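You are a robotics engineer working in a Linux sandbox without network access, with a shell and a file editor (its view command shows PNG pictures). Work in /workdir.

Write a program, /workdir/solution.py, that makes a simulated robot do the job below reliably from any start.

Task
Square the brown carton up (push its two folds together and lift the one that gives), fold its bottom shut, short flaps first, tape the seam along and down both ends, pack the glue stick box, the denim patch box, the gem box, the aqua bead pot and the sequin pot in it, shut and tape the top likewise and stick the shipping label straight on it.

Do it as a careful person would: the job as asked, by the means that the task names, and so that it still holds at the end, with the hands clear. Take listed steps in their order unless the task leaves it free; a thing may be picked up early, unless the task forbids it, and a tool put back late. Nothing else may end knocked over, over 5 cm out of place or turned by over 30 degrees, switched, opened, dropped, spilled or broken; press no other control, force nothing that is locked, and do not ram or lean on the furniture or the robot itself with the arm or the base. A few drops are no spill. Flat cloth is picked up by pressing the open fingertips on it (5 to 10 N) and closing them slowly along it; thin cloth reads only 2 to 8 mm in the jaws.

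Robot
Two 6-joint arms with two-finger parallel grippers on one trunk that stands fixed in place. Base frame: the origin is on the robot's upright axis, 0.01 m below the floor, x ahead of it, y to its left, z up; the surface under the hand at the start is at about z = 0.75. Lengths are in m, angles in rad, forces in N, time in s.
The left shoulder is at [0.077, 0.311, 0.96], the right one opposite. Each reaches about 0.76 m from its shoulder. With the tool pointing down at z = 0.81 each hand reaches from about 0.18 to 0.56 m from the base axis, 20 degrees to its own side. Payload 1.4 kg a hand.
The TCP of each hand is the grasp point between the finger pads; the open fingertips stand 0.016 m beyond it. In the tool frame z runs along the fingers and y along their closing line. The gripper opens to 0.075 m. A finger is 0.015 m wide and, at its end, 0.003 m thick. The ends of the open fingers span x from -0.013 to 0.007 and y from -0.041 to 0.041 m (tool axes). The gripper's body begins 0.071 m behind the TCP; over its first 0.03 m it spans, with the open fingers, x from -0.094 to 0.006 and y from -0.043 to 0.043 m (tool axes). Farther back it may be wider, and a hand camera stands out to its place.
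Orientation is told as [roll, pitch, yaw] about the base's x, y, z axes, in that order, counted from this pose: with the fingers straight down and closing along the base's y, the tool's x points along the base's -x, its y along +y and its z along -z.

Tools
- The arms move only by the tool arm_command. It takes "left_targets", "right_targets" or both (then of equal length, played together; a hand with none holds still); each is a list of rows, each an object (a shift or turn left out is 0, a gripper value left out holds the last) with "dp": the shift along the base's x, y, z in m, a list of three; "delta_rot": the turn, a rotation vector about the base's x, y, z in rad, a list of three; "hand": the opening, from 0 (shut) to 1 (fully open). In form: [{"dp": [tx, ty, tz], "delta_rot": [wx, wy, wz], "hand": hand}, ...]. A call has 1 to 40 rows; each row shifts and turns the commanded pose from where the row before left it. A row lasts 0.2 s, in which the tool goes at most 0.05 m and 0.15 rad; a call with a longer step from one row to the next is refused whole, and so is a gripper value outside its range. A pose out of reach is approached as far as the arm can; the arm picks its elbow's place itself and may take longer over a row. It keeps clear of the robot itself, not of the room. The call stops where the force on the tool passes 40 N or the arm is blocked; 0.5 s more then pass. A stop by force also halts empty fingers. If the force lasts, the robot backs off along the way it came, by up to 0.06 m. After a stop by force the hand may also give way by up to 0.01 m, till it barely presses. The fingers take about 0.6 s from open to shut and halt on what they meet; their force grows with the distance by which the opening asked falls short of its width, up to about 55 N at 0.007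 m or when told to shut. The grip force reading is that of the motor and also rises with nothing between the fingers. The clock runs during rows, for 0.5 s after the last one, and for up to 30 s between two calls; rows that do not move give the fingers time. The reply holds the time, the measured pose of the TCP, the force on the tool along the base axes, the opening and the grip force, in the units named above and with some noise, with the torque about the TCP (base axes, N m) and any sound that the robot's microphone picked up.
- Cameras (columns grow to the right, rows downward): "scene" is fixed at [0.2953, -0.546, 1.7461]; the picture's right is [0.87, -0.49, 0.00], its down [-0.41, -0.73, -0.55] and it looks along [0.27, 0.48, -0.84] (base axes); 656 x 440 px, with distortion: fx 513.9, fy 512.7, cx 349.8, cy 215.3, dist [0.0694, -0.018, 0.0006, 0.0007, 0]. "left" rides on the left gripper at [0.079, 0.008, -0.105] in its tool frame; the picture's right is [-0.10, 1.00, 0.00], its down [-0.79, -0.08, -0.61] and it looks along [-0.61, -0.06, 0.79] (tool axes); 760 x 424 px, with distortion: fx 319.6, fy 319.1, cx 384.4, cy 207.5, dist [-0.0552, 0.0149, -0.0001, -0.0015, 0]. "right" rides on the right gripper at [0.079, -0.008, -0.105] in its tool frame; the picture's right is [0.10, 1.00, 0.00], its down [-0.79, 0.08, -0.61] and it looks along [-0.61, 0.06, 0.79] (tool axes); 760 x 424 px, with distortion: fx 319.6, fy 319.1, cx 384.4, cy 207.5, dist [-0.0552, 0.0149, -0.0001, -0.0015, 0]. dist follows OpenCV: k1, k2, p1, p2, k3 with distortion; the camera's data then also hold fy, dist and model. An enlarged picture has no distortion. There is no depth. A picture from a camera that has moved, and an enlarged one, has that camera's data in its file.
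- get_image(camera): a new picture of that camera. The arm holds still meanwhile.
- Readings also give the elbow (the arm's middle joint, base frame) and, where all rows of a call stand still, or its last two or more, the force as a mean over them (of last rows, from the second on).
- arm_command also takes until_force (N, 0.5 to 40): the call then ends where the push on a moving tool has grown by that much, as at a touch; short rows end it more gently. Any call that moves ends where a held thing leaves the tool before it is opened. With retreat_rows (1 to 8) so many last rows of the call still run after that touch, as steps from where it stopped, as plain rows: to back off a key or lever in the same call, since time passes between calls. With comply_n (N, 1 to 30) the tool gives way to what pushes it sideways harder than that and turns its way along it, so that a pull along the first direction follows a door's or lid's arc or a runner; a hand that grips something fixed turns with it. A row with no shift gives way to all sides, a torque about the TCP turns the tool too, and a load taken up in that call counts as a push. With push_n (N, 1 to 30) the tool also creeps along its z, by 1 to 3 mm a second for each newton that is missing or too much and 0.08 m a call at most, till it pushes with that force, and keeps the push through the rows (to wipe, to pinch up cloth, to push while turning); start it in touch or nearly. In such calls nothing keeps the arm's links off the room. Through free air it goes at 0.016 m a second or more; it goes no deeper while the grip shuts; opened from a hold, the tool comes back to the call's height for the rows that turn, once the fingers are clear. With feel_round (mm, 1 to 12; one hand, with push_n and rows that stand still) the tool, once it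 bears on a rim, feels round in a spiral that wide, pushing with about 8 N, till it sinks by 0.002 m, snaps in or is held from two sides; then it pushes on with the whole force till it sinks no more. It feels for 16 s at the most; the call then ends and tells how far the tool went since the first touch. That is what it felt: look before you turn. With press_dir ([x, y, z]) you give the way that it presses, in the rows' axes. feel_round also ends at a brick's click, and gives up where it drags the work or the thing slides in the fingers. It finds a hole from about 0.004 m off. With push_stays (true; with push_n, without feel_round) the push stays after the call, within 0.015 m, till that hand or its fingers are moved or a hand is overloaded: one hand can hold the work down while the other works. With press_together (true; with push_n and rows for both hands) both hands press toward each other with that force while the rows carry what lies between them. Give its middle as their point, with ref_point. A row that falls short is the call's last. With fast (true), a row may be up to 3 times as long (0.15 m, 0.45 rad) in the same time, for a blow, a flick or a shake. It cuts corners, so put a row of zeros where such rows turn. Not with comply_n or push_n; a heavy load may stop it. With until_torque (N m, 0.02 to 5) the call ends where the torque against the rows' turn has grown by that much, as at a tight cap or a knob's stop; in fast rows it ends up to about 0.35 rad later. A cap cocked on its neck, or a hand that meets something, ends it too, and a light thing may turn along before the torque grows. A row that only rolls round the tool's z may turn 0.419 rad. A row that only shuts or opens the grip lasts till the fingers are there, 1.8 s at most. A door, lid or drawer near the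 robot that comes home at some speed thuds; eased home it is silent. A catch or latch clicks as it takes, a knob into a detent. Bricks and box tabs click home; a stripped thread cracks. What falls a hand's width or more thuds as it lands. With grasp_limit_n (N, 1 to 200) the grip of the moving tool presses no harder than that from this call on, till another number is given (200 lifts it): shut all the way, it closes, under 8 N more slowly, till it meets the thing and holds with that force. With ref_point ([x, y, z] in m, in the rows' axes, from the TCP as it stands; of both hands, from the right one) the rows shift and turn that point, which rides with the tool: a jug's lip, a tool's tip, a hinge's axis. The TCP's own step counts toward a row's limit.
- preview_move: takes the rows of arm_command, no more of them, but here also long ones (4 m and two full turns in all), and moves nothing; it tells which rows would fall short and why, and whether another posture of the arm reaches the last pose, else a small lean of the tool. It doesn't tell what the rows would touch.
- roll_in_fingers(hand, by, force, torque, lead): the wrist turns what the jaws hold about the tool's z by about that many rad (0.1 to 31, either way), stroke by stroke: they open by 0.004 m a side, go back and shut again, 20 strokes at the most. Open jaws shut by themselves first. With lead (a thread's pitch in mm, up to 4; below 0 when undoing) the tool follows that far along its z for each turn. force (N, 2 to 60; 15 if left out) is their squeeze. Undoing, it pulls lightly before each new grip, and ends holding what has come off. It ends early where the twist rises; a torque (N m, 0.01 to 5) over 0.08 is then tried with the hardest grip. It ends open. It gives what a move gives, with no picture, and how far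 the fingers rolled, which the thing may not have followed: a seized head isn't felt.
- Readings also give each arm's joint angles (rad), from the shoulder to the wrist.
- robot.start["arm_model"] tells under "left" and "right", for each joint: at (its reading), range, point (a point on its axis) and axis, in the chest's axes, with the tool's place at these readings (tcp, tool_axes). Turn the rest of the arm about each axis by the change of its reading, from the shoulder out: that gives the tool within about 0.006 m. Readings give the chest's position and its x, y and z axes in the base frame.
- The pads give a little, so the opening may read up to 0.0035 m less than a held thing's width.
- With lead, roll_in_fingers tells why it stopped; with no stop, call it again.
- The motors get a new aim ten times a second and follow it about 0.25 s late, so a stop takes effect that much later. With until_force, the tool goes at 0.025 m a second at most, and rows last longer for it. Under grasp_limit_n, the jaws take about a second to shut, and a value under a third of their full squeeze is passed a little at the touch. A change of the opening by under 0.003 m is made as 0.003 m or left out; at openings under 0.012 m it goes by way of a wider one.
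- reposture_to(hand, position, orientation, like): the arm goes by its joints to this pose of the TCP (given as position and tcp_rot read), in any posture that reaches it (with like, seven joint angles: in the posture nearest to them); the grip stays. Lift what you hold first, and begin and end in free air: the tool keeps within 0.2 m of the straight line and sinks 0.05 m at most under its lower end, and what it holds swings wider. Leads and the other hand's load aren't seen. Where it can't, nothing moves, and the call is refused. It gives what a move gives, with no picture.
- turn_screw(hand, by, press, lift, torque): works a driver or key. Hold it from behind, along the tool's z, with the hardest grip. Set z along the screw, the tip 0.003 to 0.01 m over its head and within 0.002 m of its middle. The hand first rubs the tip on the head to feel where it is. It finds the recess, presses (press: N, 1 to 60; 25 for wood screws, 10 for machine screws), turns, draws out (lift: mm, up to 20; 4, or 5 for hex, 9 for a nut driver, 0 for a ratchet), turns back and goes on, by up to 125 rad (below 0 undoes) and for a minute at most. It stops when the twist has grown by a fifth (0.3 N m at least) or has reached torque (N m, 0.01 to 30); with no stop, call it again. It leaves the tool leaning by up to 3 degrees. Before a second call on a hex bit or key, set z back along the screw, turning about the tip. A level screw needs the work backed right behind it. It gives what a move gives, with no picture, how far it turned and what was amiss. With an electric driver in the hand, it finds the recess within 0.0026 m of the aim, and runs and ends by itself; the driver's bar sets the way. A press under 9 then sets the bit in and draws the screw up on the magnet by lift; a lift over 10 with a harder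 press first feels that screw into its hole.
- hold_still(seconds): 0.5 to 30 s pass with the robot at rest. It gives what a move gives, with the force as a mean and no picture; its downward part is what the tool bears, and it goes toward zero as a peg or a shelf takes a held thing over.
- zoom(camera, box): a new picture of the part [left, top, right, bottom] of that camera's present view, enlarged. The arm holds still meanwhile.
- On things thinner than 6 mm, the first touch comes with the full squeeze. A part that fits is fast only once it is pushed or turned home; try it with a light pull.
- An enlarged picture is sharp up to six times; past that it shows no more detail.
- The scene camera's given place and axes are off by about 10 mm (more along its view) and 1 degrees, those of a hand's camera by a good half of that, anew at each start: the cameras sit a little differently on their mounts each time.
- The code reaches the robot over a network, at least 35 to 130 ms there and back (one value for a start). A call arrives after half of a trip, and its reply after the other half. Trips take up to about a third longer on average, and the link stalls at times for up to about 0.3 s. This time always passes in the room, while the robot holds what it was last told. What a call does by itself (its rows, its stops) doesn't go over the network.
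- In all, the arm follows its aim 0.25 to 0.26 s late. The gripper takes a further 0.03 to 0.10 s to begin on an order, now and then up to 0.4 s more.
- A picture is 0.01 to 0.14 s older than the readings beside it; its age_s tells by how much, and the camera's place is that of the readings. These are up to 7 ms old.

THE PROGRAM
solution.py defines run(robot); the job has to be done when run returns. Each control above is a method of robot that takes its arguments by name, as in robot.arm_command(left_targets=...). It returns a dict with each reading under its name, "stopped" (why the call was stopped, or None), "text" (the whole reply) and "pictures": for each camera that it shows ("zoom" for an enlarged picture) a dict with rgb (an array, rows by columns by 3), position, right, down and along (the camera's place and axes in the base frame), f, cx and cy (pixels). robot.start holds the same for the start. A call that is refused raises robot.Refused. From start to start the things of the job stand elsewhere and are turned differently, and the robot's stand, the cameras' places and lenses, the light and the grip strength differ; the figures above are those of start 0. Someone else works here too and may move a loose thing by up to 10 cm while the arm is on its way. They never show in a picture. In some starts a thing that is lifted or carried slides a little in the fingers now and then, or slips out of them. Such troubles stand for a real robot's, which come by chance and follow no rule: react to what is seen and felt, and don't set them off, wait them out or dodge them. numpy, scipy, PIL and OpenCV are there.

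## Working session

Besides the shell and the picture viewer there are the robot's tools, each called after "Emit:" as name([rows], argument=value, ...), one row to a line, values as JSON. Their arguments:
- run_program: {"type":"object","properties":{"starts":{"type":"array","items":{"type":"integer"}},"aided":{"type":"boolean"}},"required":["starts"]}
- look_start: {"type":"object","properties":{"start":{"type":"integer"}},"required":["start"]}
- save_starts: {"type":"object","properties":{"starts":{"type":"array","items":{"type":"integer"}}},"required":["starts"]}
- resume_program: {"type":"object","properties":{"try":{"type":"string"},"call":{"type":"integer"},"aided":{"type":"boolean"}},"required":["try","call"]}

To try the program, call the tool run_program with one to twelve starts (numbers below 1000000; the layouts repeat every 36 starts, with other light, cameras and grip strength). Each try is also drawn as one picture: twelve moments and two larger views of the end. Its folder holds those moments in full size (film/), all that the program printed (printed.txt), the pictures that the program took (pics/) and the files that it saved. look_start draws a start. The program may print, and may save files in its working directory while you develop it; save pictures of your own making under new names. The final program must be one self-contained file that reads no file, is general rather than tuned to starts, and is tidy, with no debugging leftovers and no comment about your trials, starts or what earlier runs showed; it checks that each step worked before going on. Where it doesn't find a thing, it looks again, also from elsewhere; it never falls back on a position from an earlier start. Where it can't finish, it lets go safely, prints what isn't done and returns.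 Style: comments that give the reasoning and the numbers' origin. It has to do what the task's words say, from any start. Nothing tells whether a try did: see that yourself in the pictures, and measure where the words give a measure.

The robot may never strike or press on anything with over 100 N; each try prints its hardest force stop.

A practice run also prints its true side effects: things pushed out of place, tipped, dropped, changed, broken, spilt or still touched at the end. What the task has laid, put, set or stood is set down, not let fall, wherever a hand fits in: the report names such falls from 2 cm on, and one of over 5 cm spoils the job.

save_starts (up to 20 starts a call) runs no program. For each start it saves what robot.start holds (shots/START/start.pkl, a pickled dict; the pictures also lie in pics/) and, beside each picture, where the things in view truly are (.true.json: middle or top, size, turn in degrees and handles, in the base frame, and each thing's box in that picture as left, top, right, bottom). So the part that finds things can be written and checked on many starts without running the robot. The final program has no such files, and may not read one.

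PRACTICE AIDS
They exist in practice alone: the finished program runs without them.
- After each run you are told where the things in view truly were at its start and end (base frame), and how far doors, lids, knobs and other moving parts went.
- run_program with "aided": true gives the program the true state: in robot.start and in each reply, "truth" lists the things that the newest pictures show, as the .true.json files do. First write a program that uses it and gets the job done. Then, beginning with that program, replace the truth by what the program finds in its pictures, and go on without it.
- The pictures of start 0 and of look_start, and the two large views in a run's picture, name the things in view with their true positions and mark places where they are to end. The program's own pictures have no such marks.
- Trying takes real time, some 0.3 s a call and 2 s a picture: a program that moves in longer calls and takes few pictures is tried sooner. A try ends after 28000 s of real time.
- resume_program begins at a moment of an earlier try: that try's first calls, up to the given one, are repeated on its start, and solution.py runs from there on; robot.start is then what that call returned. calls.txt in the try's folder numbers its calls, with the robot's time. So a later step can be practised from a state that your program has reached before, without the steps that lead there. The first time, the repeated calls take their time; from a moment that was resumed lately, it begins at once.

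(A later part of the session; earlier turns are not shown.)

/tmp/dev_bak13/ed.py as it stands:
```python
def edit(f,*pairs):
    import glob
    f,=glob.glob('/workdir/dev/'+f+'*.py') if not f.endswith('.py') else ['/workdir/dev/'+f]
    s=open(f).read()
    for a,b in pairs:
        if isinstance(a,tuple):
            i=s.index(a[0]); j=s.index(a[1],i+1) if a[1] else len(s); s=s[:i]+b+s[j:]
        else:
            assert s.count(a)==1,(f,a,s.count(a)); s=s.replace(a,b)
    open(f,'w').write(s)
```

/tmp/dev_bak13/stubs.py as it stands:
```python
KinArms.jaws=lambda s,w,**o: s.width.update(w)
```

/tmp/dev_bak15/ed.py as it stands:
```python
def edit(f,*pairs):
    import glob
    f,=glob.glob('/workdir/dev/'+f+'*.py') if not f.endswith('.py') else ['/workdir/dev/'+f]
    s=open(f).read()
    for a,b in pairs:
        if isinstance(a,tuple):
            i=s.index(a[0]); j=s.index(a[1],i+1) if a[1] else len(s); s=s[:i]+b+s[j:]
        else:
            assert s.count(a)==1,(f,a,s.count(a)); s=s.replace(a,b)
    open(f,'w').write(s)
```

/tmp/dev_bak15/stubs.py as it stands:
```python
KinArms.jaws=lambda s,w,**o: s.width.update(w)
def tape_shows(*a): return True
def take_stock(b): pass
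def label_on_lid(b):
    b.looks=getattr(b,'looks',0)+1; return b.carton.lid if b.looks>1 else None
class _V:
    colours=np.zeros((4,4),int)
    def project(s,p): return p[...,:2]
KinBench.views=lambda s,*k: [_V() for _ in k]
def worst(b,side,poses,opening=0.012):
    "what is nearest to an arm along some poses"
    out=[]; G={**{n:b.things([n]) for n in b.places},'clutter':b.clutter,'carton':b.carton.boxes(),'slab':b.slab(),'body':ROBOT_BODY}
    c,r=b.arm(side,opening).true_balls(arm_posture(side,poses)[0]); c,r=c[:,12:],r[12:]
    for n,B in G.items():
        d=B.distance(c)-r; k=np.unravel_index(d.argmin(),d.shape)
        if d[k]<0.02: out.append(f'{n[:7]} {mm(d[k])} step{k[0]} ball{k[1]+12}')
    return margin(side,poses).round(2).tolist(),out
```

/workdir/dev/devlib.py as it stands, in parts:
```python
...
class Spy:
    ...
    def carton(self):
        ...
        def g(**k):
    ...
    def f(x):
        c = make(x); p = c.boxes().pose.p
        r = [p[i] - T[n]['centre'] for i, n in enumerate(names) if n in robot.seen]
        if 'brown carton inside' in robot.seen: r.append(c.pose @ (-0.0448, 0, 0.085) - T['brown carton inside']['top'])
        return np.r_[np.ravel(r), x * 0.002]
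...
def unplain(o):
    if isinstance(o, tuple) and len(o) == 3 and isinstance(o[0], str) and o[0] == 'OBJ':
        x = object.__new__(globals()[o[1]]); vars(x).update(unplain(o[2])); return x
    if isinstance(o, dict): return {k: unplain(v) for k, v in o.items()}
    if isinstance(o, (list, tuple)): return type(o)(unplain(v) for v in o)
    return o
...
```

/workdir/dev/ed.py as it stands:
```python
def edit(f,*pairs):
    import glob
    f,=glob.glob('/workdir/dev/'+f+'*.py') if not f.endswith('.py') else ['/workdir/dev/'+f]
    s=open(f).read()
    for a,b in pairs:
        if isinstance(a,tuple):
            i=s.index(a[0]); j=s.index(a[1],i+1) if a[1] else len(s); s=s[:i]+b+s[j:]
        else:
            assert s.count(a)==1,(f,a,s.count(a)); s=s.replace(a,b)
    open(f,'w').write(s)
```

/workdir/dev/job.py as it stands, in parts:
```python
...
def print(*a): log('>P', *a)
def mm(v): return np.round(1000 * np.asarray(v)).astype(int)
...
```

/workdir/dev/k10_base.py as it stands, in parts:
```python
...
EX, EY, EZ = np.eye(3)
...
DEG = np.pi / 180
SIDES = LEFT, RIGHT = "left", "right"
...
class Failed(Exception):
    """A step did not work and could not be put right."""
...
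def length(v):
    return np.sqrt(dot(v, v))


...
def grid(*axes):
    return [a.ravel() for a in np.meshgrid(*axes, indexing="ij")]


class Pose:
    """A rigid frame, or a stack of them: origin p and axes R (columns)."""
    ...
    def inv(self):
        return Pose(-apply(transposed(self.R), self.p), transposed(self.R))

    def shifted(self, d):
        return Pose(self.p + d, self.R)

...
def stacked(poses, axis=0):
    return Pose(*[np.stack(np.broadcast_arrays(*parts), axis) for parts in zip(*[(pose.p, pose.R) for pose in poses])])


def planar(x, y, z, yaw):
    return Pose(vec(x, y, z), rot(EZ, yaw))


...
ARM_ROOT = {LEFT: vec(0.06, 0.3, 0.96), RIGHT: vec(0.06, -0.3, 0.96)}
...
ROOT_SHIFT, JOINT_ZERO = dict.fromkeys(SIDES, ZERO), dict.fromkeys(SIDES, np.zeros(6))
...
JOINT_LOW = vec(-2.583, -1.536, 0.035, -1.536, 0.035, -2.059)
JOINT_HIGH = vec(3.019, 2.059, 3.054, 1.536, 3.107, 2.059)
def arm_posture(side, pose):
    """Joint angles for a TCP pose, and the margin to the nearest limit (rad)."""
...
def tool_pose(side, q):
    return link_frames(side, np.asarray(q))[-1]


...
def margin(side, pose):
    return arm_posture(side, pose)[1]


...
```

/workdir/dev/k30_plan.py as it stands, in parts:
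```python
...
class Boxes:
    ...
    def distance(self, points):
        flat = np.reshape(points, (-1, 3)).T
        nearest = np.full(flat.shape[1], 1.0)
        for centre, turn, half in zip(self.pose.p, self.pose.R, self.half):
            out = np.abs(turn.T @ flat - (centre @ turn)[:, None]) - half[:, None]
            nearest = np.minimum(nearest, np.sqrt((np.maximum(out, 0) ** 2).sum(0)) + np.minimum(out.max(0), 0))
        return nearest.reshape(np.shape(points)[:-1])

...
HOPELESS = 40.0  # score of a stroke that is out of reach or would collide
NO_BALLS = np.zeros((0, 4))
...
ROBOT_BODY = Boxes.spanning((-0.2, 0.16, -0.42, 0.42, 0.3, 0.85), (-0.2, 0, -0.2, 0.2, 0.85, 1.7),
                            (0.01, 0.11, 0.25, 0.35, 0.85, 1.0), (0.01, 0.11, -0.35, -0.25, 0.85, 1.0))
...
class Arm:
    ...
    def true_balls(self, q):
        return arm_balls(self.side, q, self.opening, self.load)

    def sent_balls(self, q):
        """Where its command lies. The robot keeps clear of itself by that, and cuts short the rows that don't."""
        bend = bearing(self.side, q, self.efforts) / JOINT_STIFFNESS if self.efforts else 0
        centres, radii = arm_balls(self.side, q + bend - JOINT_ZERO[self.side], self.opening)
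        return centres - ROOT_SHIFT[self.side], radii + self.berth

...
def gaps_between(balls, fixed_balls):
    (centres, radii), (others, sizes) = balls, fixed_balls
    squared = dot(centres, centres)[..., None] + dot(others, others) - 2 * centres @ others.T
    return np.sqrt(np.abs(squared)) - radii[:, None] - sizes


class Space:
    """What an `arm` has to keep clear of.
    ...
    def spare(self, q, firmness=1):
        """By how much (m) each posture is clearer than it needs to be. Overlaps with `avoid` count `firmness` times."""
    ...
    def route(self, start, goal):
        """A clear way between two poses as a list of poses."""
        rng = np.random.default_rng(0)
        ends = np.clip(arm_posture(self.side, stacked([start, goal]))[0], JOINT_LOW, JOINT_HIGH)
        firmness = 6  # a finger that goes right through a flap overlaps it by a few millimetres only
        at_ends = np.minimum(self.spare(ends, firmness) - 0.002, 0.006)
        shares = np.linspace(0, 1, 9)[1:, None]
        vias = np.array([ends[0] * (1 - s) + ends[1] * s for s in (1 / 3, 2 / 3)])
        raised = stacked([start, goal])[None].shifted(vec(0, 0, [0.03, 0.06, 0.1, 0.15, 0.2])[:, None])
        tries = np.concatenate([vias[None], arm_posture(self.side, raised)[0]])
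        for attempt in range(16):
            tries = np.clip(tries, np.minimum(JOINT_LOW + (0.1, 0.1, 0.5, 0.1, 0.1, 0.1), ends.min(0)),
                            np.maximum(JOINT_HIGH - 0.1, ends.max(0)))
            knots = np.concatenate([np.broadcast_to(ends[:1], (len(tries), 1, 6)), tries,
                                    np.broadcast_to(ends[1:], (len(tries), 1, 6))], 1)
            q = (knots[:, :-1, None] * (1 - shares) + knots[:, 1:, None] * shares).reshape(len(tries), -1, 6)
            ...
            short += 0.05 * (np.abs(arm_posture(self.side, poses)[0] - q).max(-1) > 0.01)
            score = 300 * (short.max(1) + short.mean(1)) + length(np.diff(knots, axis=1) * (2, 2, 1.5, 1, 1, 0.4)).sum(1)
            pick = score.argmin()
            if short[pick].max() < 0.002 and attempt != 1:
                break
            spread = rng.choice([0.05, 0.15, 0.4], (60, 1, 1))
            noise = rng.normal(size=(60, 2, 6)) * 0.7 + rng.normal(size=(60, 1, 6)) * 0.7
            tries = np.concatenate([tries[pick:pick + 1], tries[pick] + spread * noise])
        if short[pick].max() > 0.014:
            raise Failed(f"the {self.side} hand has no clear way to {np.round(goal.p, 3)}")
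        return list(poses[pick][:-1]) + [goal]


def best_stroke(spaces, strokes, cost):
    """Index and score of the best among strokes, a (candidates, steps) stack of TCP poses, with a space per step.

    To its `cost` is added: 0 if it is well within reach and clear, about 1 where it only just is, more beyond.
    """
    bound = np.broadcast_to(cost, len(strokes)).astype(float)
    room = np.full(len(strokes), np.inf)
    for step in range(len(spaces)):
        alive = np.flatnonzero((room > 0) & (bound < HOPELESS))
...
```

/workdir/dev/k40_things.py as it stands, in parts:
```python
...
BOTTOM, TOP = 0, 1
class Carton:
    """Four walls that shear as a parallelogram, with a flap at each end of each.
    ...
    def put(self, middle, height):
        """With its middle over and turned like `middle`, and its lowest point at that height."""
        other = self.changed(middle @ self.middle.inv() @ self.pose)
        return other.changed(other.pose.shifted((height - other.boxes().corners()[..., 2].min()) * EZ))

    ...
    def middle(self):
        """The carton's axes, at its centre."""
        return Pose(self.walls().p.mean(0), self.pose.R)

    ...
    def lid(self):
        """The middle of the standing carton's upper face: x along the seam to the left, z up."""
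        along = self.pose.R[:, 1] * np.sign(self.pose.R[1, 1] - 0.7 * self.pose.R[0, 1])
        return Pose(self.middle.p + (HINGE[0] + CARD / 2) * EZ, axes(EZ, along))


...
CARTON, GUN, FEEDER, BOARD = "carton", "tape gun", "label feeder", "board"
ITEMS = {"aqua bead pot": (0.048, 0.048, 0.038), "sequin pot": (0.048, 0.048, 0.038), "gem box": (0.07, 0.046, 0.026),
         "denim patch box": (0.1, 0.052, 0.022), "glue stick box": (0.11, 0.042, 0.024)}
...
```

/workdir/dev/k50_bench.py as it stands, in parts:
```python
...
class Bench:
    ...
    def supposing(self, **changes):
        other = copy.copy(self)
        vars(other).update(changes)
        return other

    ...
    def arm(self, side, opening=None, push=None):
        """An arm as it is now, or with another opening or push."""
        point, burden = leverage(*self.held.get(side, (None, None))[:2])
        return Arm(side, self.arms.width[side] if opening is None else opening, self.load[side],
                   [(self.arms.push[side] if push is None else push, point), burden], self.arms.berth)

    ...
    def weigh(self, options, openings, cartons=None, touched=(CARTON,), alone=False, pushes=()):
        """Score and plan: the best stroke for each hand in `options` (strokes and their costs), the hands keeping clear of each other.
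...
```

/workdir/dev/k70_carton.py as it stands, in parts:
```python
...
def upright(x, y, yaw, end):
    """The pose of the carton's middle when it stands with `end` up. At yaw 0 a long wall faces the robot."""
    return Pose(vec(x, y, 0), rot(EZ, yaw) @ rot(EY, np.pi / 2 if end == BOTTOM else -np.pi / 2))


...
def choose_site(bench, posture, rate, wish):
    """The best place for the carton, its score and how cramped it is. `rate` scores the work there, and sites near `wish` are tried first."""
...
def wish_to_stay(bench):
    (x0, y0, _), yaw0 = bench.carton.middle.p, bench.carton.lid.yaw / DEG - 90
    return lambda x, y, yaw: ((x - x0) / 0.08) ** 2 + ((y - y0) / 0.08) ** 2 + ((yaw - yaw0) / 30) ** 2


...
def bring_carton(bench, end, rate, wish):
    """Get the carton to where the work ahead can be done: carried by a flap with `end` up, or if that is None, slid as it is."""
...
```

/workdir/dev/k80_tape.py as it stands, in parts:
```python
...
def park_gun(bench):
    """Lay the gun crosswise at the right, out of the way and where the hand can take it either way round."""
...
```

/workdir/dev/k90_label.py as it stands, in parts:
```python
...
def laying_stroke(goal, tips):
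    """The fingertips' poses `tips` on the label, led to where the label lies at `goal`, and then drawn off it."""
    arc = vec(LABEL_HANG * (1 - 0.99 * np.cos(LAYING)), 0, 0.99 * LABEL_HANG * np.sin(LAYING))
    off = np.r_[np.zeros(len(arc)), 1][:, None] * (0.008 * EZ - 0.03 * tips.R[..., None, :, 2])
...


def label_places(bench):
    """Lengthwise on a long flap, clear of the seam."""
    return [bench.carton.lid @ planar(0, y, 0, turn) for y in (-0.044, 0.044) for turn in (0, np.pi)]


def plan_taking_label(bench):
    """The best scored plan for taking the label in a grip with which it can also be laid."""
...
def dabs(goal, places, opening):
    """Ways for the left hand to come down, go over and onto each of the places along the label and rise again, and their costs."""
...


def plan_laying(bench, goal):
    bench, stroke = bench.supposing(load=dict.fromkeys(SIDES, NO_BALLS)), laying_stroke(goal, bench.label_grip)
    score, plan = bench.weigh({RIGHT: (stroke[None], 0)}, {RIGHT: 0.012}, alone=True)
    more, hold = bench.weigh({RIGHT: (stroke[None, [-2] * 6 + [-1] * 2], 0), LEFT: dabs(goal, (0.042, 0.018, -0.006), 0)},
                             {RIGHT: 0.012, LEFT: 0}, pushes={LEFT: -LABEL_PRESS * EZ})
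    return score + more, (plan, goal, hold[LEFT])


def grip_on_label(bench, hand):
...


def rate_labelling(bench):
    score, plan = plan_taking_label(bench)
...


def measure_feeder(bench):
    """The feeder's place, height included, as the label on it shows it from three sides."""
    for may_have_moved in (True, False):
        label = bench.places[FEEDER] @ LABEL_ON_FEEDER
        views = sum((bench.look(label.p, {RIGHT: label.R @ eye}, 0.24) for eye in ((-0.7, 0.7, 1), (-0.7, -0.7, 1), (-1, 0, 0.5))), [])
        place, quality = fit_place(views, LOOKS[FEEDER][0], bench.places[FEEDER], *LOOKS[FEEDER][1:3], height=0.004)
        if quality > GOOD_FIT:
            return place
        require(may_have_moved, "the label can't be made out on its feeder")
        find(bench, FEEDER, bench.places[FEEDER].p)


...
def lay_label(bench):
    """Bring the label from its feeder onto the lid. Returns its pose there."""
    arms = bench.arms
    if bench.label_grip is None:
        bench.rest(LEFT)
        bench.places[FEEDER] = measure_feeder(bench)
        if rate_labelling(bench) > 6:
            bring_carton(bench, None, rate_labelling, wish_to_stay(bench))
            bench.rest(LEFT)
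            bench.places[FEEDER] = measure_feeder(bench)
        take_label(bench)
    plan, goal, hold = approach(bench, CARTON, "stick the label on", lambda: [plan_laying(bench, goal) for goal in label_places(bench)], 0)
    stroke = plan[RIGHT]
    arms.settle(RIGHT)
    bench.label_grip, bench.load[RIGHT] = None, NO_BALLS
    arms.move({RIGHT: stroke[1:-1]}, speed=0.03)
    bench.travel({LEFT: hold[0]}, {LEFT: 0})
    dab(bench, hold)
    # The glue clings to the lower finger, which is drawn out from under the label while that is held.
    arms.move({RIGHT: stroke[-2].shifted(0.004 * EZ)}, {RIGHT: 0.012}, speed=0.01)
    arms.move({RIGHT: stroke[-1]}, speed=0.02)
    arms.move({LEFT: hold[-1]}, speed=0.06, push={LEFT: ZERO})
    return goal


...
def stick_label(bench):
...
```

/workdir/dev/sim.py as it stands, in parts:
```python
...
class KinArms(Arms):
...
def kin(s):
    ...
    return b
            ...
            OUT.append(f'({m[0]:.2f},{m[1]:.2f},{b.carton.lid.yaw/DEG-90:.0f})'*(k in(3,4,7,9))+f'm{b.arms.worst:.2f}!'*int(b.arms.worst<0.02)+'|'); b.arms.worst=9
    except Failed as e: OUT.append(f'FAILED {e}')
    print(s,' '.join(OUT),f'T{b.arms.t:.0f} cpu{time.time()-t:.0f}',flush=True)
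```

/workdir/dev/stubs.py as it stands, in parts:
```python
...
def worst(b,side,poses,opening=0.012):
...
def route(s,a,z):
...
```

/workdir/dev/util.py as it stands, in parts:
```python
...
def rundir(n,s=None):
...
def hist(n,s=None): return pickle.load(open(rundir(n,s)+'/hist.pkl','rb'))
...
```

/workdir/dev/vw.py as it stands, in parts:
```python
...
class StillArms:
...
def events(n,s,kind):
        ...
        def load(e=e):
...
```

```bash
cd /workdir && cat > /tmp/l9.py <<'EOF'
__name__='x'
exec(open('/workdir/dev/sim.py').read())
S=pickle.load(open(rundir(67,9)+'/events.pkl','rb'))
E=[e for e in S if e['step']==11]; OUT=[]
H=hist(67,9); JOINT_ZERO.update(H[-1]['offset']); ROOT_SHIFT.update(H[-1]['root'])
for e in E[1:4]:
    b=kin(9); st=unplain(e['state']); vars(b).update(st); b.arms=KinArms()
    if 'got' in e: b.carton=unplain(e['got'])
    print(e['n'],b.carton.middle.p.round(3),b.places[FEEDER].p.round(3))
    if b.label_grip is None:
        sc,plan=plan_taking_label(b); g=grip_on_label(b,plan[RIGHT][1]); print(' take',round(sc,1),worst(b,RIGHT,plan[RIGHT]))
    else: g=b.label_grip
    print(' grip',g.p.round(3),g.R[:,2].round(2),g.R[:,1].round(2))
    h=b.supposing(label_grip=g,load=dict.fromkeys(SIDES,NO_BALLS))
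    for goal in label_places(b):
        stroke=laying_stroke(goal,g); s1=h.weigh({RIGHT:(stroke[None],0)},{RIGHT:0.012},alone=True)[0]
        s2=h.weigh({LEFT:dabs(goal,(0.042,0.018,-0.006),0)},{LEFT:0},pushes={LEFT:-6*EZ},alone=True)[0]
        print('  ',goal.p.round(2),round(goal.yaw/DEG),round(s1,1),round(s2,1),round(plan_laying(h,goal)[0],1),margin(RIGHT,stroke).round(2))
EOF
python3 /tmp/l9.py; dev/F | cut -c1-250
```

```text
1340 [ 0.444 -0.036  0.776] [ 0.581 -0.315  0.718]
 take 40.0 ([0.14, 0.13, 0.13, -0.3, -0.34, -0.37, -0.39, -0.39, -0.54], ['label f 17 step1 ball13', 'carton -41 step1 ball36'])
 grip [-0.043  0.017 -0.   ] [ 0.64 -0.77 -0.  ] [ 0.  0. -1.]
   [ 0.47 -0.    0.83] 137 40.0 0.0 80.0 [-0.3  -0.34 -0.37 -0.39 -0.39 -0.54]
   [ 0.47 -0.    0.83] -43 40.0 0.1 80.1 [-6.47 -6.5  -6.54 -6.59 -6.62 -7.41]
   [ 0.41 -0.07  0.83] 137 40.0 0.0 80.0 [-0.57 -0.66 -0.72 -0.75 -0.76 -1.04]
   [ 0.41 -0.07  0.83] -43 40.0 0.1 80.1 [-3.72 -3.74 -3.79 -3.84 -3.87 -4.56]
1364 [ 0.518 -0.037  0.776] [ 0.581 -0.315  0.718]
 take 4.6 ([0.08, 0.21, 0.37, 0.08, 0.07, 0.06, 0.05, 0.05, 0.02], ['label f 17 step1 ball13', 'carton 13 step7 ball13', 'body 12 step8 ball34'])
 grip [-0.043 -0.016  0.   ] [ 0.71  0.71 -0.  ] [-0. -0.  1.]
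   [ 0.55 -0.    0.83] 138 40.0 0.1 80.1 [ -9.47  -9.67  -9.82  -9.93  -9.97 -11.01]
   [ 0.55 -0.    0.83] -42 28.5 0.3 57.4 [0.07 0.06 0.05 0.04 0.04 0.02]
   [ 0.49 -0.07  0.83] 138 40.0 0.1 80.1 [-6.58 -6.78 -6.94 -7.04 -7.09 -8.04]
   [ 0.49 -0.07  0.83] -42 3.3 0.2 7.0 [0.08 0.07 0.06 0.05 0.05 0.02]
1400 [ 0.518 -0.039  0.776] [ 0.58  -0.315  0.719]
 grip [-0.041 -0.016  0.   ] [0.71 0.7  0.01] [-0.02  0.    1.  ]
   [ 0.55 -0.01  0.83] 138 40.0 0.1 80.1 [ -9.42  -9.62  -9.78  -9.88  -9.93 -10.96]
   [ 0.55 -0.01  0.83] -42 26.7 0.3 53.8 [0.09 0.08 0.07 0.07 0.07 0.04]
   [ 0.49 -0.07  0.83] 138 40.0 0.1 80.1 [-6.54 -6.74 -6.9  -7.   -7.05 -8.  ]
   [ 0.49 -0.07  0.83] -42 40.0 0.2 80.2 [ 0.11  0.09  0.08  0.06  0.02 -0.02]
0 (.44,-.08,28) (.44,-.08,43) (.40,-.04,58) (.44,-.08,43)
4 (.46,-.12,23) (.44,-.12,38) pack-denim-patch-box:6.8! pack-glue-stick-box:8.0! (.44,-.08,58) (.44,-.12,38)
21 (.44,-.12,23) (.44,-.12,38) pack-glue-stick-box:6.8! pack-denim-patch-box:7.2! (.42,-.10,8) (.44,-.12,38)
30 (.44,-.06,33) (.44,-.06,48) (.38,-.04,28) (.44,-.10,38)
```

```bash
cd /workdir && for s in 1 7 11 22 23 29; do G="^> (STEP|#[0-9]+ C|take the label|stick the|slide)" W=60 dev/X 67 $s 11 | tr '\n' ' ' | sed 's/up1 c90 [0-9, ]*| moved//g; s/d\[[^]>]*\]*//g' | cut -c1-260; echo; done; cat > /tmp/l9.py <<'EOF'
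__name__='x'
exec(open('/workdir/dev/sim.py').read())
OUT=[]
for s in map(int,sys.argv[1:]):
  b=kin(s); f=b.places[FEEDER]; print(s,'feeder',f.p.round(2),round(f.yaw/DEG)); b.places={FEEDER:f}
  b.carton=Carton(Pose(),np.pi/2,np.full((2,4),np.pi/2)); t=time.time()
  for yaw in (0,15,30,45,60,75):
    print(f'{yaw:3d}',' | '.join(' '.join(f'{min(rate_labelling(b.supposing(carton=b.carton.put(upright(x,y,yaw*DEG,TOP),b.table))),99):2.0f}' for y in (-.1,-.05,0,.05)) for x in (.42,.46,.5,.54)),flush=True)
  print(time.time()-t)
EOF
OMP_NUM_THREADS=1 python3 /tmp/l9.py 9
```

```text
> STEP 11 #993 t=1972 > #998 C (.476,-.022,55) up1 c91 90,90,90,90 90,90,90,90 | m > take the label 3.6 > #1072 C (.473,-.020,54) up1 c91 90,90,90,90 90,90,90,90 |  

> STEP 11 #917 t=1873 > #922 C (.448,-.003,50) up1 c91 90,90,90,90 90,90,90,90 | m > #999 C (.448,-.003,50) up1 c91 90,90,90,90 90,90,90,90 | m 

> STEP 11 #1012 t=2077 > #1017 C (.423,-.135,30) up1 c90 90,90,90,90 90,90,90,90 |  > #1052 C (.423,-.135,30) up1 c90 90,90,90,90 90,90,90,90 |  > #1057 C (.423,-.135,30) up1 c90 90,90,90,90 90,90,90,90 |  > #1096 C (.438,-.035,23) up1 c90 90,90,90,90 90,90,90

> STEP 11 #819 t=1674 > #824 C (.434,.005,54) up1 c90 90,90,90,90 90,90,90,90 | mo > #857 C (.434,.005,54) up1 c90 90,90,90,90 90,90,90,90 | mo > #909 C (.432,.006,55) up1 c90 90,90,90,90 90,90,90,90 | mo 

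> STEP 11 #1112 t=2197 > #1117 C (.454,-.023,51) up1 c91 90,90,90,90 90,90,90,90 |  > #1190 C (.455,-.020,48) up1 c91 90,90,90,90 90,90,90,90 |  

> STEP 11 #873 t=1819 > #878 C (.437,-.031,45) up1 c90 90,90,90,90 90,90,90,90 | m > #956 C (.432,-.025,43) up1 c90 90,90,90,90 90,90,90,90 | m 

9 feeder [ 0.58 -0.31  0.72] -13
  0 99 99 19  4 | 99 99 19  5 | 99 90 22  2 | 84 83  7  2
 15 99 99 99  4 | 99 88 86  4 | 99 88 85  4 | 99 20  6  4
 30 99 99 99  6 | 99 99 99  4 | 99 99 15  4 | 99 11  4  4
 45 99 99 99  4 | 99 76 99  4 | 75 72 76 99 | 69 10 10 76
 60 99 99 87 99 | 55 24 72 69 | 57 40 67  7 | 53 53 13  4
 75 39  3 19 19 | 24  3 19 19 | 13  3 19 19 | 34 15 11  5
134.506281375885
```

```bash
cd /workdir && cat > /tmp/e1.py <<'EOF'
exec(open('/workdir/dev/ed.py').read())
edit('k90',('''    return [bench.carton.lid @ planar(0, y, 0, turn) for y in (-0.044, 0.044) for turn in (0, np.pi)]''',
'''    return bench.carton.lid @ planar(*grid((0, -0.035, 0.035), (-0.044, 0.044), [0], (0, np.pi)))'''),
('''    score, plan = bench.weigh({RIGHT: (stroke[None], 0)}, {RIGHT: 0.012}, alone=True)
''','''    score, plan = bench.weigh({RIGHT: (stroke[None], 20 * abs((bench.carton.lid.inv() @ goal).p[0]))}, {RIGHT: 0.012}, alone=True)
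    if score >= HOPELESS:
        return score, None
'''),
('''            bring_carton(bench, None, rate_labelling, wish_to_stay(bench))
''','''            bring_carton(bench, None, rate_labelling, labelling_wish)
'''),
('''def measure_feeder(''','''def labelling_wish(x, y, yaw):
    """The hand comes in low from the right, where the feeder stands."""
    return ((x - 0.47) / 0.06) ** 2 + ((y - 0.05) / 0.06) ** 2 + ((yaw - 35) / 30) ** 2


def measure_feeder('''))
EOF
python3 /tmp/e1.py; dev/J "LAST=12; SUBST=False" 0; sed -n '/^def grid/,/^$/p' dev/k10*.py; cat > /tmp/l9.py <<'EOF'
__name__='x'
exec(open('/workdir/dev/sim.py').read())
for s in map(int,sys.argv[1:]):
  OUT=[]; b=kin(s); f=b.places[FEEDER]; t=time.time(); park_gun(b); OUT=[]
  b.places={k:v for k,v in b.places.items() if k not in ITEMS}
  b.carton=Carton(Pose(),np.pi/2,np.full((2,4),np.pi/2))
  site=choose_site(b,upright(0,0,0,TOP),lambda b:0,taping_wish)[0]; b.carton=b.carton.put(site,b.table); m=b.carton.middle.p; a=f'({m[0]:.2f},{m[1]:.2f},{b.carton.lid.yaw/DEG-90:.0f}) r{rate_labelling(b):.1f}'
  try: stick_label(b)
  except Failed as e: OUT.append(f'FAILED {e}')
  m=b.carton.middle.p
  print(s,f'F({f.p[0]:.2f},{f.p[1]:.2f},{f.yaw/DEG:.0f})',a,' '.join(o for o in OUT if not o.startswith('press') or '!' in o),f'({m[0]:.2f},{m[1]:.2f},{b.carton.lid.yaw/DEG-90:.0f}) r{rate_labelling(b):.1f}'*('slide' in ' '.join(OUT)),f'{time.time()-t:.0f}s',flush=True)
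EOF
dev/F | cut -c1-250; export OMP_NUM_THREADS=1; seq 0 35 | xargs -P2 -n6 python3 /tmp/l9.py 2>&1 | sed 's/0\././g' | sort -n
```

```text
def grid(*axes):
    return [a.ravel() for a in np.meshgrid(*axes, indexing="ij")]

0 (.44,-.08,28) (.44,-.08,43) (.40,-.04,58) (.44,-.08,43)
4 (.46,-.12,23) (.44,-.12,38) pack-denim-patch-box:6.8! pack-glue-stick-box:8.0! (.44,-.08,58) (.44,-.12,38)
11 (.44,-.04,33) (.44,-.04,48) (.42,-.00,38) carry:4.7! carry:7.7! carry:8.2! (.42,-.14,33)
21 (.44,-.12,23) (.44,-.12,38) pack-glue-stick-box:6.8! pack-denim-patch-box:7.2! (.42,-.10,8) (.44,-.12,38)
30 (.44,-.06,33) (.44,-.06,48) (.38,-.04,28) (.44,-.10,38)
                                      ~~~~~^^^^^^^^^^^^^^^^^^^
                                      ~~~~~^^^^^^^^^^^^^^^^^^^
                                      ~~~~~^^^^^^^^^^^^^^^^^^^
                                      ~~~~~^^^^^^^^^^^^^^^^^^^
                                      ~~~~~^^^^^^^^^^^^^^^^^^^
                      ~~~~~~~~~^^^^^^^^^^^^^^^^^^
                      ~~~~~~~~~^^^^^^^^^^^^^^^^^^
                      ~~~~~~~~~^^^^^^^^^^^^^^^^^^
                      ~~~~~~~~~^^^^^^^^^^^^^^^^^^
                      ~~~~~~~~~^^^^^^^^^^^^^^^^^^
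         ~~~~~~~~~~~^^^
         ~~~~~~~~~~~^^^
         ~~~~~~~~~~~^^^
         ~~~~~~~~~~~^^^
         ~~~~~~~~~~~^^^
    arms.anchor(side)
    arms.anchor(side)
    arms.anchor(side)
    arms.anchor(side)
    arms.anchor(side)
    bench.rest(RIGHT)
    bench.rest(RIGHT)
    bench.rest(RIGHT)
    bench.rest(RIGHT)
    bench.rest(RIGHT)
    self.resync(side)
    self.resync(side)
    self.resync(side)
    self.resync(side)
    self.resync(side)
    self.sent[side] = read_pose(self.reply, side)
    self.sent[side] = read_pose(self.reply, side)
    self.sent[side] = read_pose(self.reply, side)
    self.sent[side] = read_pose(self.reply, side)
    self.sent[side] = read_pose(self.reply, side)
    self.travel({side: REST[side] for side in sides or SIDES})
    self.travel({side: REST[side] for side in sides or SIDES})
    self.travel({side: REST[side] for side in sides or SIDES})
    self.travel({side: REST[side] for side in sides or SIDES})
    self.travel({side: REST[side] for side in sides or SIDES})
    try: stick_label(b)
    try: stick_label(b)
    try: stick_label(b)
    try: stick_label(b)
    try: stick_label(b)
    turn = Rotation.from_euler("xyz", reply[side + "_tcp_rot"]).as_matrix()
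    turn = Rotation.from_euler("xyz", reply[side + "_tcp_rot"]).as_matrix()
    turn = Rotation.from_euler("xyz", reply[side + "_tcp_rot"]).as_matrix()
    turn = Rotation.from_euler("xyz", reply[side + "_tcp_rot"]).as_matrix()
    turn = Rotation.from_euler("xyz", reply[side + "_tcp_rot"]).as_matrix()
    ~~~~~~~~~~^^^^^^^
    ~~~~~~~~~~^^^^^^^
    ~~~~~~~~~~^^^^^^^
    ~~~~~~~~~~^^^^^^^
    ~~~~~~~~~~^^^^^^^
    ~~~~~~~~~~~^^^^^^
    ~~~~~~~~~~~^^^^^^
    ~~~~~~~~~~~^^^^^^
    ~~~~~~~~~~~^^^^^^
    ~~~~~~~~~~~^^^^^^
    ~~~~~~~~~~~^^^^^^
    ~~~~~~~~~~~^^^^^^
    ~~~~~~~~~~~^^^^^^
    ~~~~~~~~~~~^^^^^^
    ~~~~~~~~~~~^^^^^^
    ~~~~~~~~~~~^^^^^^^^^^^^^^^^^^^^^^^^^^^^^^^^^^^^^^^^^^^^^^^
    ~~~~~~~~~~~^^^^^^^^^^^^^^^^^^^^^^^^^^^^^^^^^^^^^^^^^^^^^^^
    ~~~~~~~~~~~^^^^^^^^^^^^^^^^^^^^^^^^^^^^^^^^^^^^^^^^^^^^^^^
    ~~~~~~~~~~~^^^^^^^^^^^^^^^^^^^^^^^^^^^^^^^^^^^^^^^^^^^^^^^
    ~~~~~~~~~~~^^^^^^^^^^^^^^^^^^^^^^^^^^^^^^^^^^^^^^^^^^^^^^^
  File "/tmp/l9.py", line 8, in <module>
  File "/tmp/l9.py", line 8, in <module>
  File "/tmp/l9.py", line 8, in <module>
  File "/tmp/l9.py", line 8, in <module>
  File "/tmp/l9.py", line 8, in <module>
  File "/workdir/dev/k10_base.py", line 228, in read_pose
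  File "/workdir/dev/k10_base.py", line 228, in read_pose
  File "/workdir/dev/k10_base.py", line 228, in read_pose
  File "/workdir/dev/k10_base.py", line 228, in read_pose
  File "/workdir/dev/k10_base.py", line 228, in read_pose
  File "/workdir/dev/k20_arms.py", line 46, in resync
  File "/workdir/dev/k20_arms.py", line 46, in resync
  File "/workdir/dev/k20_arms.py", line 46, in resync
  File "/workdir/dev/k20_arms.py", line 46, in resync
  File "/workdir/dev/k20_arms.py", line 46, in resync
  File "/workdir/dev/k20_arms.py", line 53, in anchor
  File "/workdir/dev/k20_arms.py", line 53, in anchor
  File "/workdir/dev/k20_arms.py", line 53, in anchor
  File "/workdir/dev/k20_arms.py", line 53, in anchor
  File "/workdir/dev/k20_arms.py", line 53, in anchor
  File "/workdir/dev/k50_bench.py", line 137, in travel
  File "/workdir/dev/k50_bench.py", line 137, in travel
  File "/workdir/dev/k50_bench.py", line 137, in travel
  File "/workdir/dev/k50_bench.py", line 137, in travel
  File "/workdir/dev/k50_bench.py", line 137, in travel
  File "/workdir/dev/k50_bench.py", line 199, in rest
  File "/workdir/dev/k50_bench.py", line 199, in rest
  File "/workdir/dev/k50_bench.py", line 199, in rest
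  File "/workdir/dev/k50_bench.py", line 199, in rest
  File "/workdir/dev/k50_bench.py", line 199, in rest
  File "/workdir/dev/k90_label.py", line 147, in stick_label
  File "/workdir/dev/k90_label.py", line 147, in stick_label
  File "/workdir/dev/k90_label.py", line 147, in stick_label
  File "/workdir/dev/k90_label.py", line 147, in stick_label
  File "/workdir/dev/k90_label.py", line 147, in stick_label
0 F(.71,-.41,0) (.44,-.08,43) r1.0 take-label:.1 stick-label-on:.9  17s
KeyError: 'right_tcp_rot'
KeyError: 'right_tcp_rot'
KeyError: 'right_tcp_rot'
KeyError: 'right_tcp_rot'
KeyError: 'right_tcp_rot'
Traceback (most recent call last):
Traceback (most recent call last):
Traceback (most recent call last):
Traceback (most recent call last):
Traceback (most recent call last):
6 F(.74,-.39,-1) (.44,-.06,48) r1.1 take-label:.1 stick-label-on:1.0  15s
7 F(.64,-.25,-12) (.44,-.04,48) r22.0 slide:2.4 take-label:1.0 stick-label-on:.7 (.46,.01,56) r1.8 32s
8 F(.61,-.37,3) (.44,-.04,48) r1.3 take-label:.5 stick-label-on:.8  16s
9 F(.58,-.31,-13) (.44,-.04,48) r66.0 slide:.3 take-label:1.2 stick-label-on:1.3 (.42,.06,48) r2.4 44s
10 F(.57,-.37,-4) (.44,-.04,48) r5.5 take-label:4.6! stick-label-on:.9  14s
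11 F(.63,-.20,5) (.44,-.04,48) r2.4 take-label:1.8 stick-label-on:.6  14s
30 F(.58,-.38,-12) (.44,-.06,48) r9.1 slide:.7 take-label:1.3 stick-label-on:1.1 (.54,-.02,28) r2.4 41s
31 F(.75,-.16,2) (.44,-.04,48) r1.8 take-label:.9 stick-label-on:.9  12s
32 F(.78,-.21,-9) (.44,-.04,48) r1.8 take-label:.9 stick-label-on:.9  6s
```

```bash
cd /workdir && cat >> dev/stubs.py <<'EOF'
KinArms.anchor=lambda s,k: None
def why(sp,q):
    c,r=sp.arm.true_balls(q); g=sp.avoid.distance(c)-r; sent=sp.arm.sent_balls(q); bd=ROBOT_BODY.distance(c)-r
    return f'avoid {mm(g.min())}@{g.argmin()} body {mm(bd.min())}@{bd.argmin()} other {mm(gaps_between((c,r),sp.other[0]).min())} spare {mm(sp.spare(q,6))}'
def route2(s,a,z):
    try: return route(s,a,z)
    except Failed:
        route2.last=s,a,z; OUT.append('NOROUTE '+why(s,arm_posture(s.side,a)[0])+' -> '+why(s,arm_posture(s.side,z)[0])); raise
Space.route=route2
EOF
export OMP_NUM_THREADS=1; echo 1 12 18 24 | xargs -P2 -n2 python3 /tmp/l9.py 2>&1 | sed 's/0\././g' | sort -n | cut -c1-330 | tail
```

```text
1 F(.60,-.26,-22) (.44,-.04,48) r17.0 slide:1.2 take-label:.1 stick-label-on:.8 NOROUTE avoid 6@0 body 23@31 other 50 spare -6 -> avoid 230@1 body 50@41 other 349 spare 38 NOROUTE avoid 6@0 body 23@31 other 50 spare -6 -> avoid 230@1 body 50@41 other 349 spare 38 FAILED the right hand has no clear way to [ .27 -.46  1.02] (.46,.
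12 F(.66,-.33,7) (.44,-.04,48) r1.2 take-label:.3 stick-label-on:1.0 NOROUTE avoid 6@0 body 43@41 other 56 spare -6 -> avoid 236@1 body 50@41 other 357 spare 38 NOROUTE avoid 6@0 body 43@41 other 56 spare -6 -> avoid 236@1 body 50@41 other 357 spare 38 FAILED the right hand has no clear way to [ .27 -.46  1.02]  11s
18 F(.75,-.36,0) (.44,-.04,48) r1.1 take-label:.2 stick-label-on:.9 NOROUTE avoid 6@0 body 43@41 other 57 spare -6 -> avoid 232@1 body 50@41 other 358 spare 38 NOROUTE avoid 6@0 body 43@41 other 57 spare -6 -> avoid 232@1 body 50@41 other 358 spare 38 FAILED the right hand has no clear way to [ .27 -.46  1.02]  14s
24 F(.72,-.37,0) (.44,-.04,48) r1.1 take-label:.2 stick-label-on:.9 NOROUTE avoid 6@0 body 43@41 other 57 spare -6 -> avoid 241@1 body 50@41 other 358 spare 38 NOROUTE avoid 6@0 body 43@41 other 57 spare -6 -> avoid 241@1 body 50@41 other 358 spare 38 FAILED the right hand has no clear way to [ .27 -.46  1.02]  13s
```

```bash
cd /workdir && cat > /tmp/l10.py <<'EOF'
exec(open('/tmp/l9.py').read())
s,a,z=route2.last
src=open('/workdir/dev/k30_plan.py').read(); src=src[src.index('    def route'):src.index('def best_stroke')]
import textwrap
src=textwrap.dedent(src).replace('def route','def r3').replace('    if short[pick].max() > 0.014:','    return q[pick],need[pick],short[pick],poses[pick]\n    if 0:')
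exec(src); q,need,short,P=r3(s,a,z)
print((arm_posture(RIGHT,a)[0]/DEG).round(),margin(RIGHT,a))
for k in range(0,24,2): print((q[k]/DEG).round(),mm(P[k].p-a.p),mm(need[k]),mm(short[k]),why(s,q[k]))
EOF
python3 /tmp/l10.py 12 | tail -13; sed -n '/^JOINT_LOW/,/^def bearing/p' dev/k10*.py | head -70
```

```text
[ 68.  73.  41.  77. 160.  18.] 0.1860481190979859
[ 68.  71.  44.  76. 158.  18.] [-2 -3  1] -8 0 avoid 7@0 body 42@41 other 54 spare -5
[ 67.  67.  49.  74. 154.  18.] [-8 -9  4] -6 0 avoid 8@0 body 39@41 other 52 spare -4
[ 67.  62.  54.  72. 149.  17.] [-14 -15   6] -4 0 avoid 10@0 body 37@41 other 50 spare -2
[ 67.  58.  59.  70. 145.  17.] [-22 -22   8] -1 0 avoid 12@0 body 35@41 other 47 spare 0
[ 52.  48.  69.  69. 134.  11.] [  22 -110   28] 12 72 avoid 31@0 body 27@41 other -25 spare -60
[ 24.  30.  84.  67. 116.   0.] [  40 -283   59] 12 0 avoid 91@4 body 37@41 other 93 spare 25
[ -4.  13.  99.  66.  98. -11.] [ -19 -411   80] 12 0 avoid 182@1 body 46@41 other 286 spare 34
[-32.  -4. 115.  65.  80. -22.] [-105 -472   91] 12 0 avoid 193@1 body 50@41 other 356 spare 38
[-45. -11. 119.  65.  72. -28.] [-138 -487  100] 12 0 avoid 208@1 body 24@43 other 357 spare 12
[-43.  -9. 113.  68.  75. -31.] [-127 -498  117] 12 0 avoid 217@1 body 32@43 other 357 spare 20
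[-41.  -7. 108.  70.  77. -33.] [-116 -508  135] 11 0 avoid 223@1 body 41@43 other 357 spare 29
[-38.  -5. 102.  72.  80. -35.] [-104 -517  152] 8 0 avoid 231@1 body 49@41 other 357 spare 37
JOINT_LOW = vec(-2.583, -1.536, 0.035, -1.536, 0.035, -2.059)
JOINT_HIGH = vec(3.019, 2.059, 3.054, 1.536, 3.107, 2.059)


def arm_posture(side, pose):
    """Joint angles for a TCP pose, and the margin to the nearest limit (rad)."""
    root, mirror = ARM_ROOT[side] + ROOT_SHIFT[side], MIRROR[side]
    wrist = pose @ -WRIST_TO_TCP - root
    out = unit(wrist * (1, 1, 0))
    fingers = pose.R[..., 2]
    pitch = np.arctan2(dot(fingers, out), fingers[..., 2]) % (2 * np.pi)
    sin, cos = np.sin(pitch)[..., None], np.cos(pitch)[..., None]
    normal = sin * EZ - cos * out
    swing = np.arcsin(np.clip(dot(fingers, np.cross(EZ, out)), -1, 1))
    roll = np.arctan2(-dot(pose.R[..., 1], normal), -dot(pose.R[..., 0], normal))
    span = wrist - WRIST_LINK * (sin * out + cos * EZ) - SHOULDER_OUT * out
    cos_bend = (dot(span, span) - UPPER_ARM**2 - FOREARM**2) / (2 * UPPER_ARM * FOREARM)
    bend = np.arccos(np.clip(cos_bend, -1, 1))
    upper = (np.arctan2(dot(span, out), span[..., 2])
             - np.arctan2(FOREARM * np.sin(bend), UPPER_ARM + FOREARM * np.cos(bend)))
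    q = vec(mirror * np.arctan2(out[..., 1], out[..., 0]), upper, bend + FOREARM_KINK,
            pitch - upper - bend - FOREARM_KINK, np.pi / 2 - mirror * swing, -mirror * roll)
    # A nearly straight elbow counts as a limit too: there the arm can neither yield nor go on.
    stretch = bend - 0.2 - 3 * np.maximum(cos_bend - 1, 0)
    return q, np.minimum(np.minimum(q - JOINT_LOW, JOINT_HIGH - q).min(-1), stretch)


def link_pitches(q):
    """How far upper arm, forearm and wrist link lean from the vertical."""
    return np.cumsum(q[..., 1:4], -1) - (0, FOREARM_KINK, 0)


def link_frames(side, q):
    """Frames at the starts of the three links (z along each), and the TCP's."""
    heading, pitches = rot(EZ, MIRROR[side] * q[..., 0]), link_pitches(q)
    frames, at = [], ARM_ROOT[side] + ROOT_SHIFT[side] + SHOULDER_OUT * heading[..., 0]
    for i, link in enumerate(LINKS):
        frames.append(Pose(at, heading @ rot(EY, pitches[..., i])))
        at = frames[-1] @ (link * EZ)
    R = frames[-1].R @ rot(EX, MIRROR[side] * (q[..., 4] - np.pi / 2)) @ rot(EZ, MIRROR[side] * q[..., 5])
    return frames + [Pose(at + apply(R, WRIST_TO_TCP), R)]


def tool_pose(side, q):
    return link_frames(side, np.asarray(q))[-1]


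def bearing(side, q, efforts):
```

```bash
cd /workdir && cat > /tmp/e1.py <<'EOF'
exec(open('/workdir/dev/ed.py').read())
edit('k30',(('''        shares = np.linspace(0, 1, 9)[1:, None]
''','''def best_stroke'''),'''        shares = np.linspace(0, 1, 37)[1:, None]
        shares -= 0.09 * np.sin(2 * np.pi * shares)  # closer together near the ends, where there is least room
        # Each way runs through two postures. The first ones tried are straight on, raised, and drawn in toward the shoulder.
        both = stacked([start, goal])
        up, back = (values[:, None, None] for values in grid((0.03, 0.07, 0.12, 0.2), (0, 0.2, 0.4)))
        tries = np.concatenate([[np.linspace(*ends, 4)[1:3]], arm_posture(self.side, both.shifted(up * EZ + back * (ARM_ROOT[self.side] - both.p) * (1, 1, 0)))[0]])
        for attempt in range(20):
            tries = np.clip(tries, np.minimum(JOINT_LOW + (0.1, 0.1, 0.5, 0.1, 0.1, 0.1), ends.min(0)),
                            np.maximum(JOINT_HIGH - 0.1, ends.max(0)))
            legs = np.diff(np.insert(tries, (0, 2), ends, axis=1), axis=1)
            spans = length(legs * (2, 2, 1.5, 1, 1, 0.4))[:, None] + 1e-9
            q = ends[0] + np.clip((shares * spans.sum(-1, keepdims=True) - spans.cumsum(-1)) / spans + 1, 0, 1) @ legs
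            poses = tool_pose(self.side, q)
            away = length(poses.p[..., None, :] - both.p)
            need = np.minimum((at_ends * np.exp(-(away / 0.05) ** 2 * (at_ends < 0)) + 0.15 * away).min(-1), 0.012)
            short = np.maximum(need - self.spare(q, firmness), 0)
            # The rows give poses, not joints, so the way must not need a second posture for any of them.
            short += 0.05 * (np.abs(arm_posture(self.side, poses)[0] - q).max(-1) > 0.01)
            best = (300 * (short.max(1) + 3 * short.mean(1)) + spans.sum((1, 2))).argsort()[:4]
            if short[best[0]].max() < 0.002 and attempt != 1:
                break
            spread = rng.choice([0.05, 0.15, 0.4], (56, 1, 1))
            noise = rng.normal(size=(56, 2, 6)) * 0.7 + rng.normal(size=(56, 1, 6)) * 0.7
            tries = np.concatenate([tries[best], tries[np.repeat(best, (26, 10, 10, 10))] + spread * noise])
        if short[best[0]].max() > 0.014:
            raise Failed(f"the {self.side} hand has no clear way to {np.round(goal.p, 3)}")
        return list(poses[best[0]][:-1]) + [goal]


'''))
EOF
python3 /tmp/e1.py; grep -n "def best_stroke" dev/k30*; dev/J "LAST=12; SUBST=False" 0; dev/F | cut -c1-250 | tail -4;  export OMP_NUM_THREADS=1; echo 1 12 18 24 | xargs -P2 -n2 python3 /tmp/l9.py 2>&1 | sed 's/0\././g' | sort -n | cut -c1-230 | tail
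```

```text
178:def best_stroke(spaces, strokes, cost):
11 (.44,-.04,33) (.44,-.04,48) (.42,-.00,38) carry:4.7! carry:7.7! carry:8.2! (.42,-.14,33)
21 (.44,-.12,23) (.44,-.12,38) pack-glue-stick-box:6.8! pack-denim-patch-box:7.2! (.42,-.10,8) (.44,-.12,38)
23 (.44,-.04,33) (.44,-.04,48) reach-glue-stick-box:6.5! (.44,-.00,38) (.44,-.08,43)
30 (.44,-.06,33) (.44,-.06,48) (.38,-.04,28) (.44,-.10,38)
1 F(.60,-.26,-22) (.44,-.04,48) r17.0 slide:1.2 take-label:.1 stick-label-on:.8 (.46,.06,58) r1.0 18s
12 F(.66,-.33,7) (.44,-.04,48) r1.2 take-label:.3 stick-label-on:1.0  9s
18 F(.75,-.36,0) (.44,-.04,48) r1.1 take-label:.2 stick-label-on:.9  12s
24 F(.72,-.37,0) (.44,-.04,48) r1.1 take-label:.2 stick-label-on:.9  11s
```

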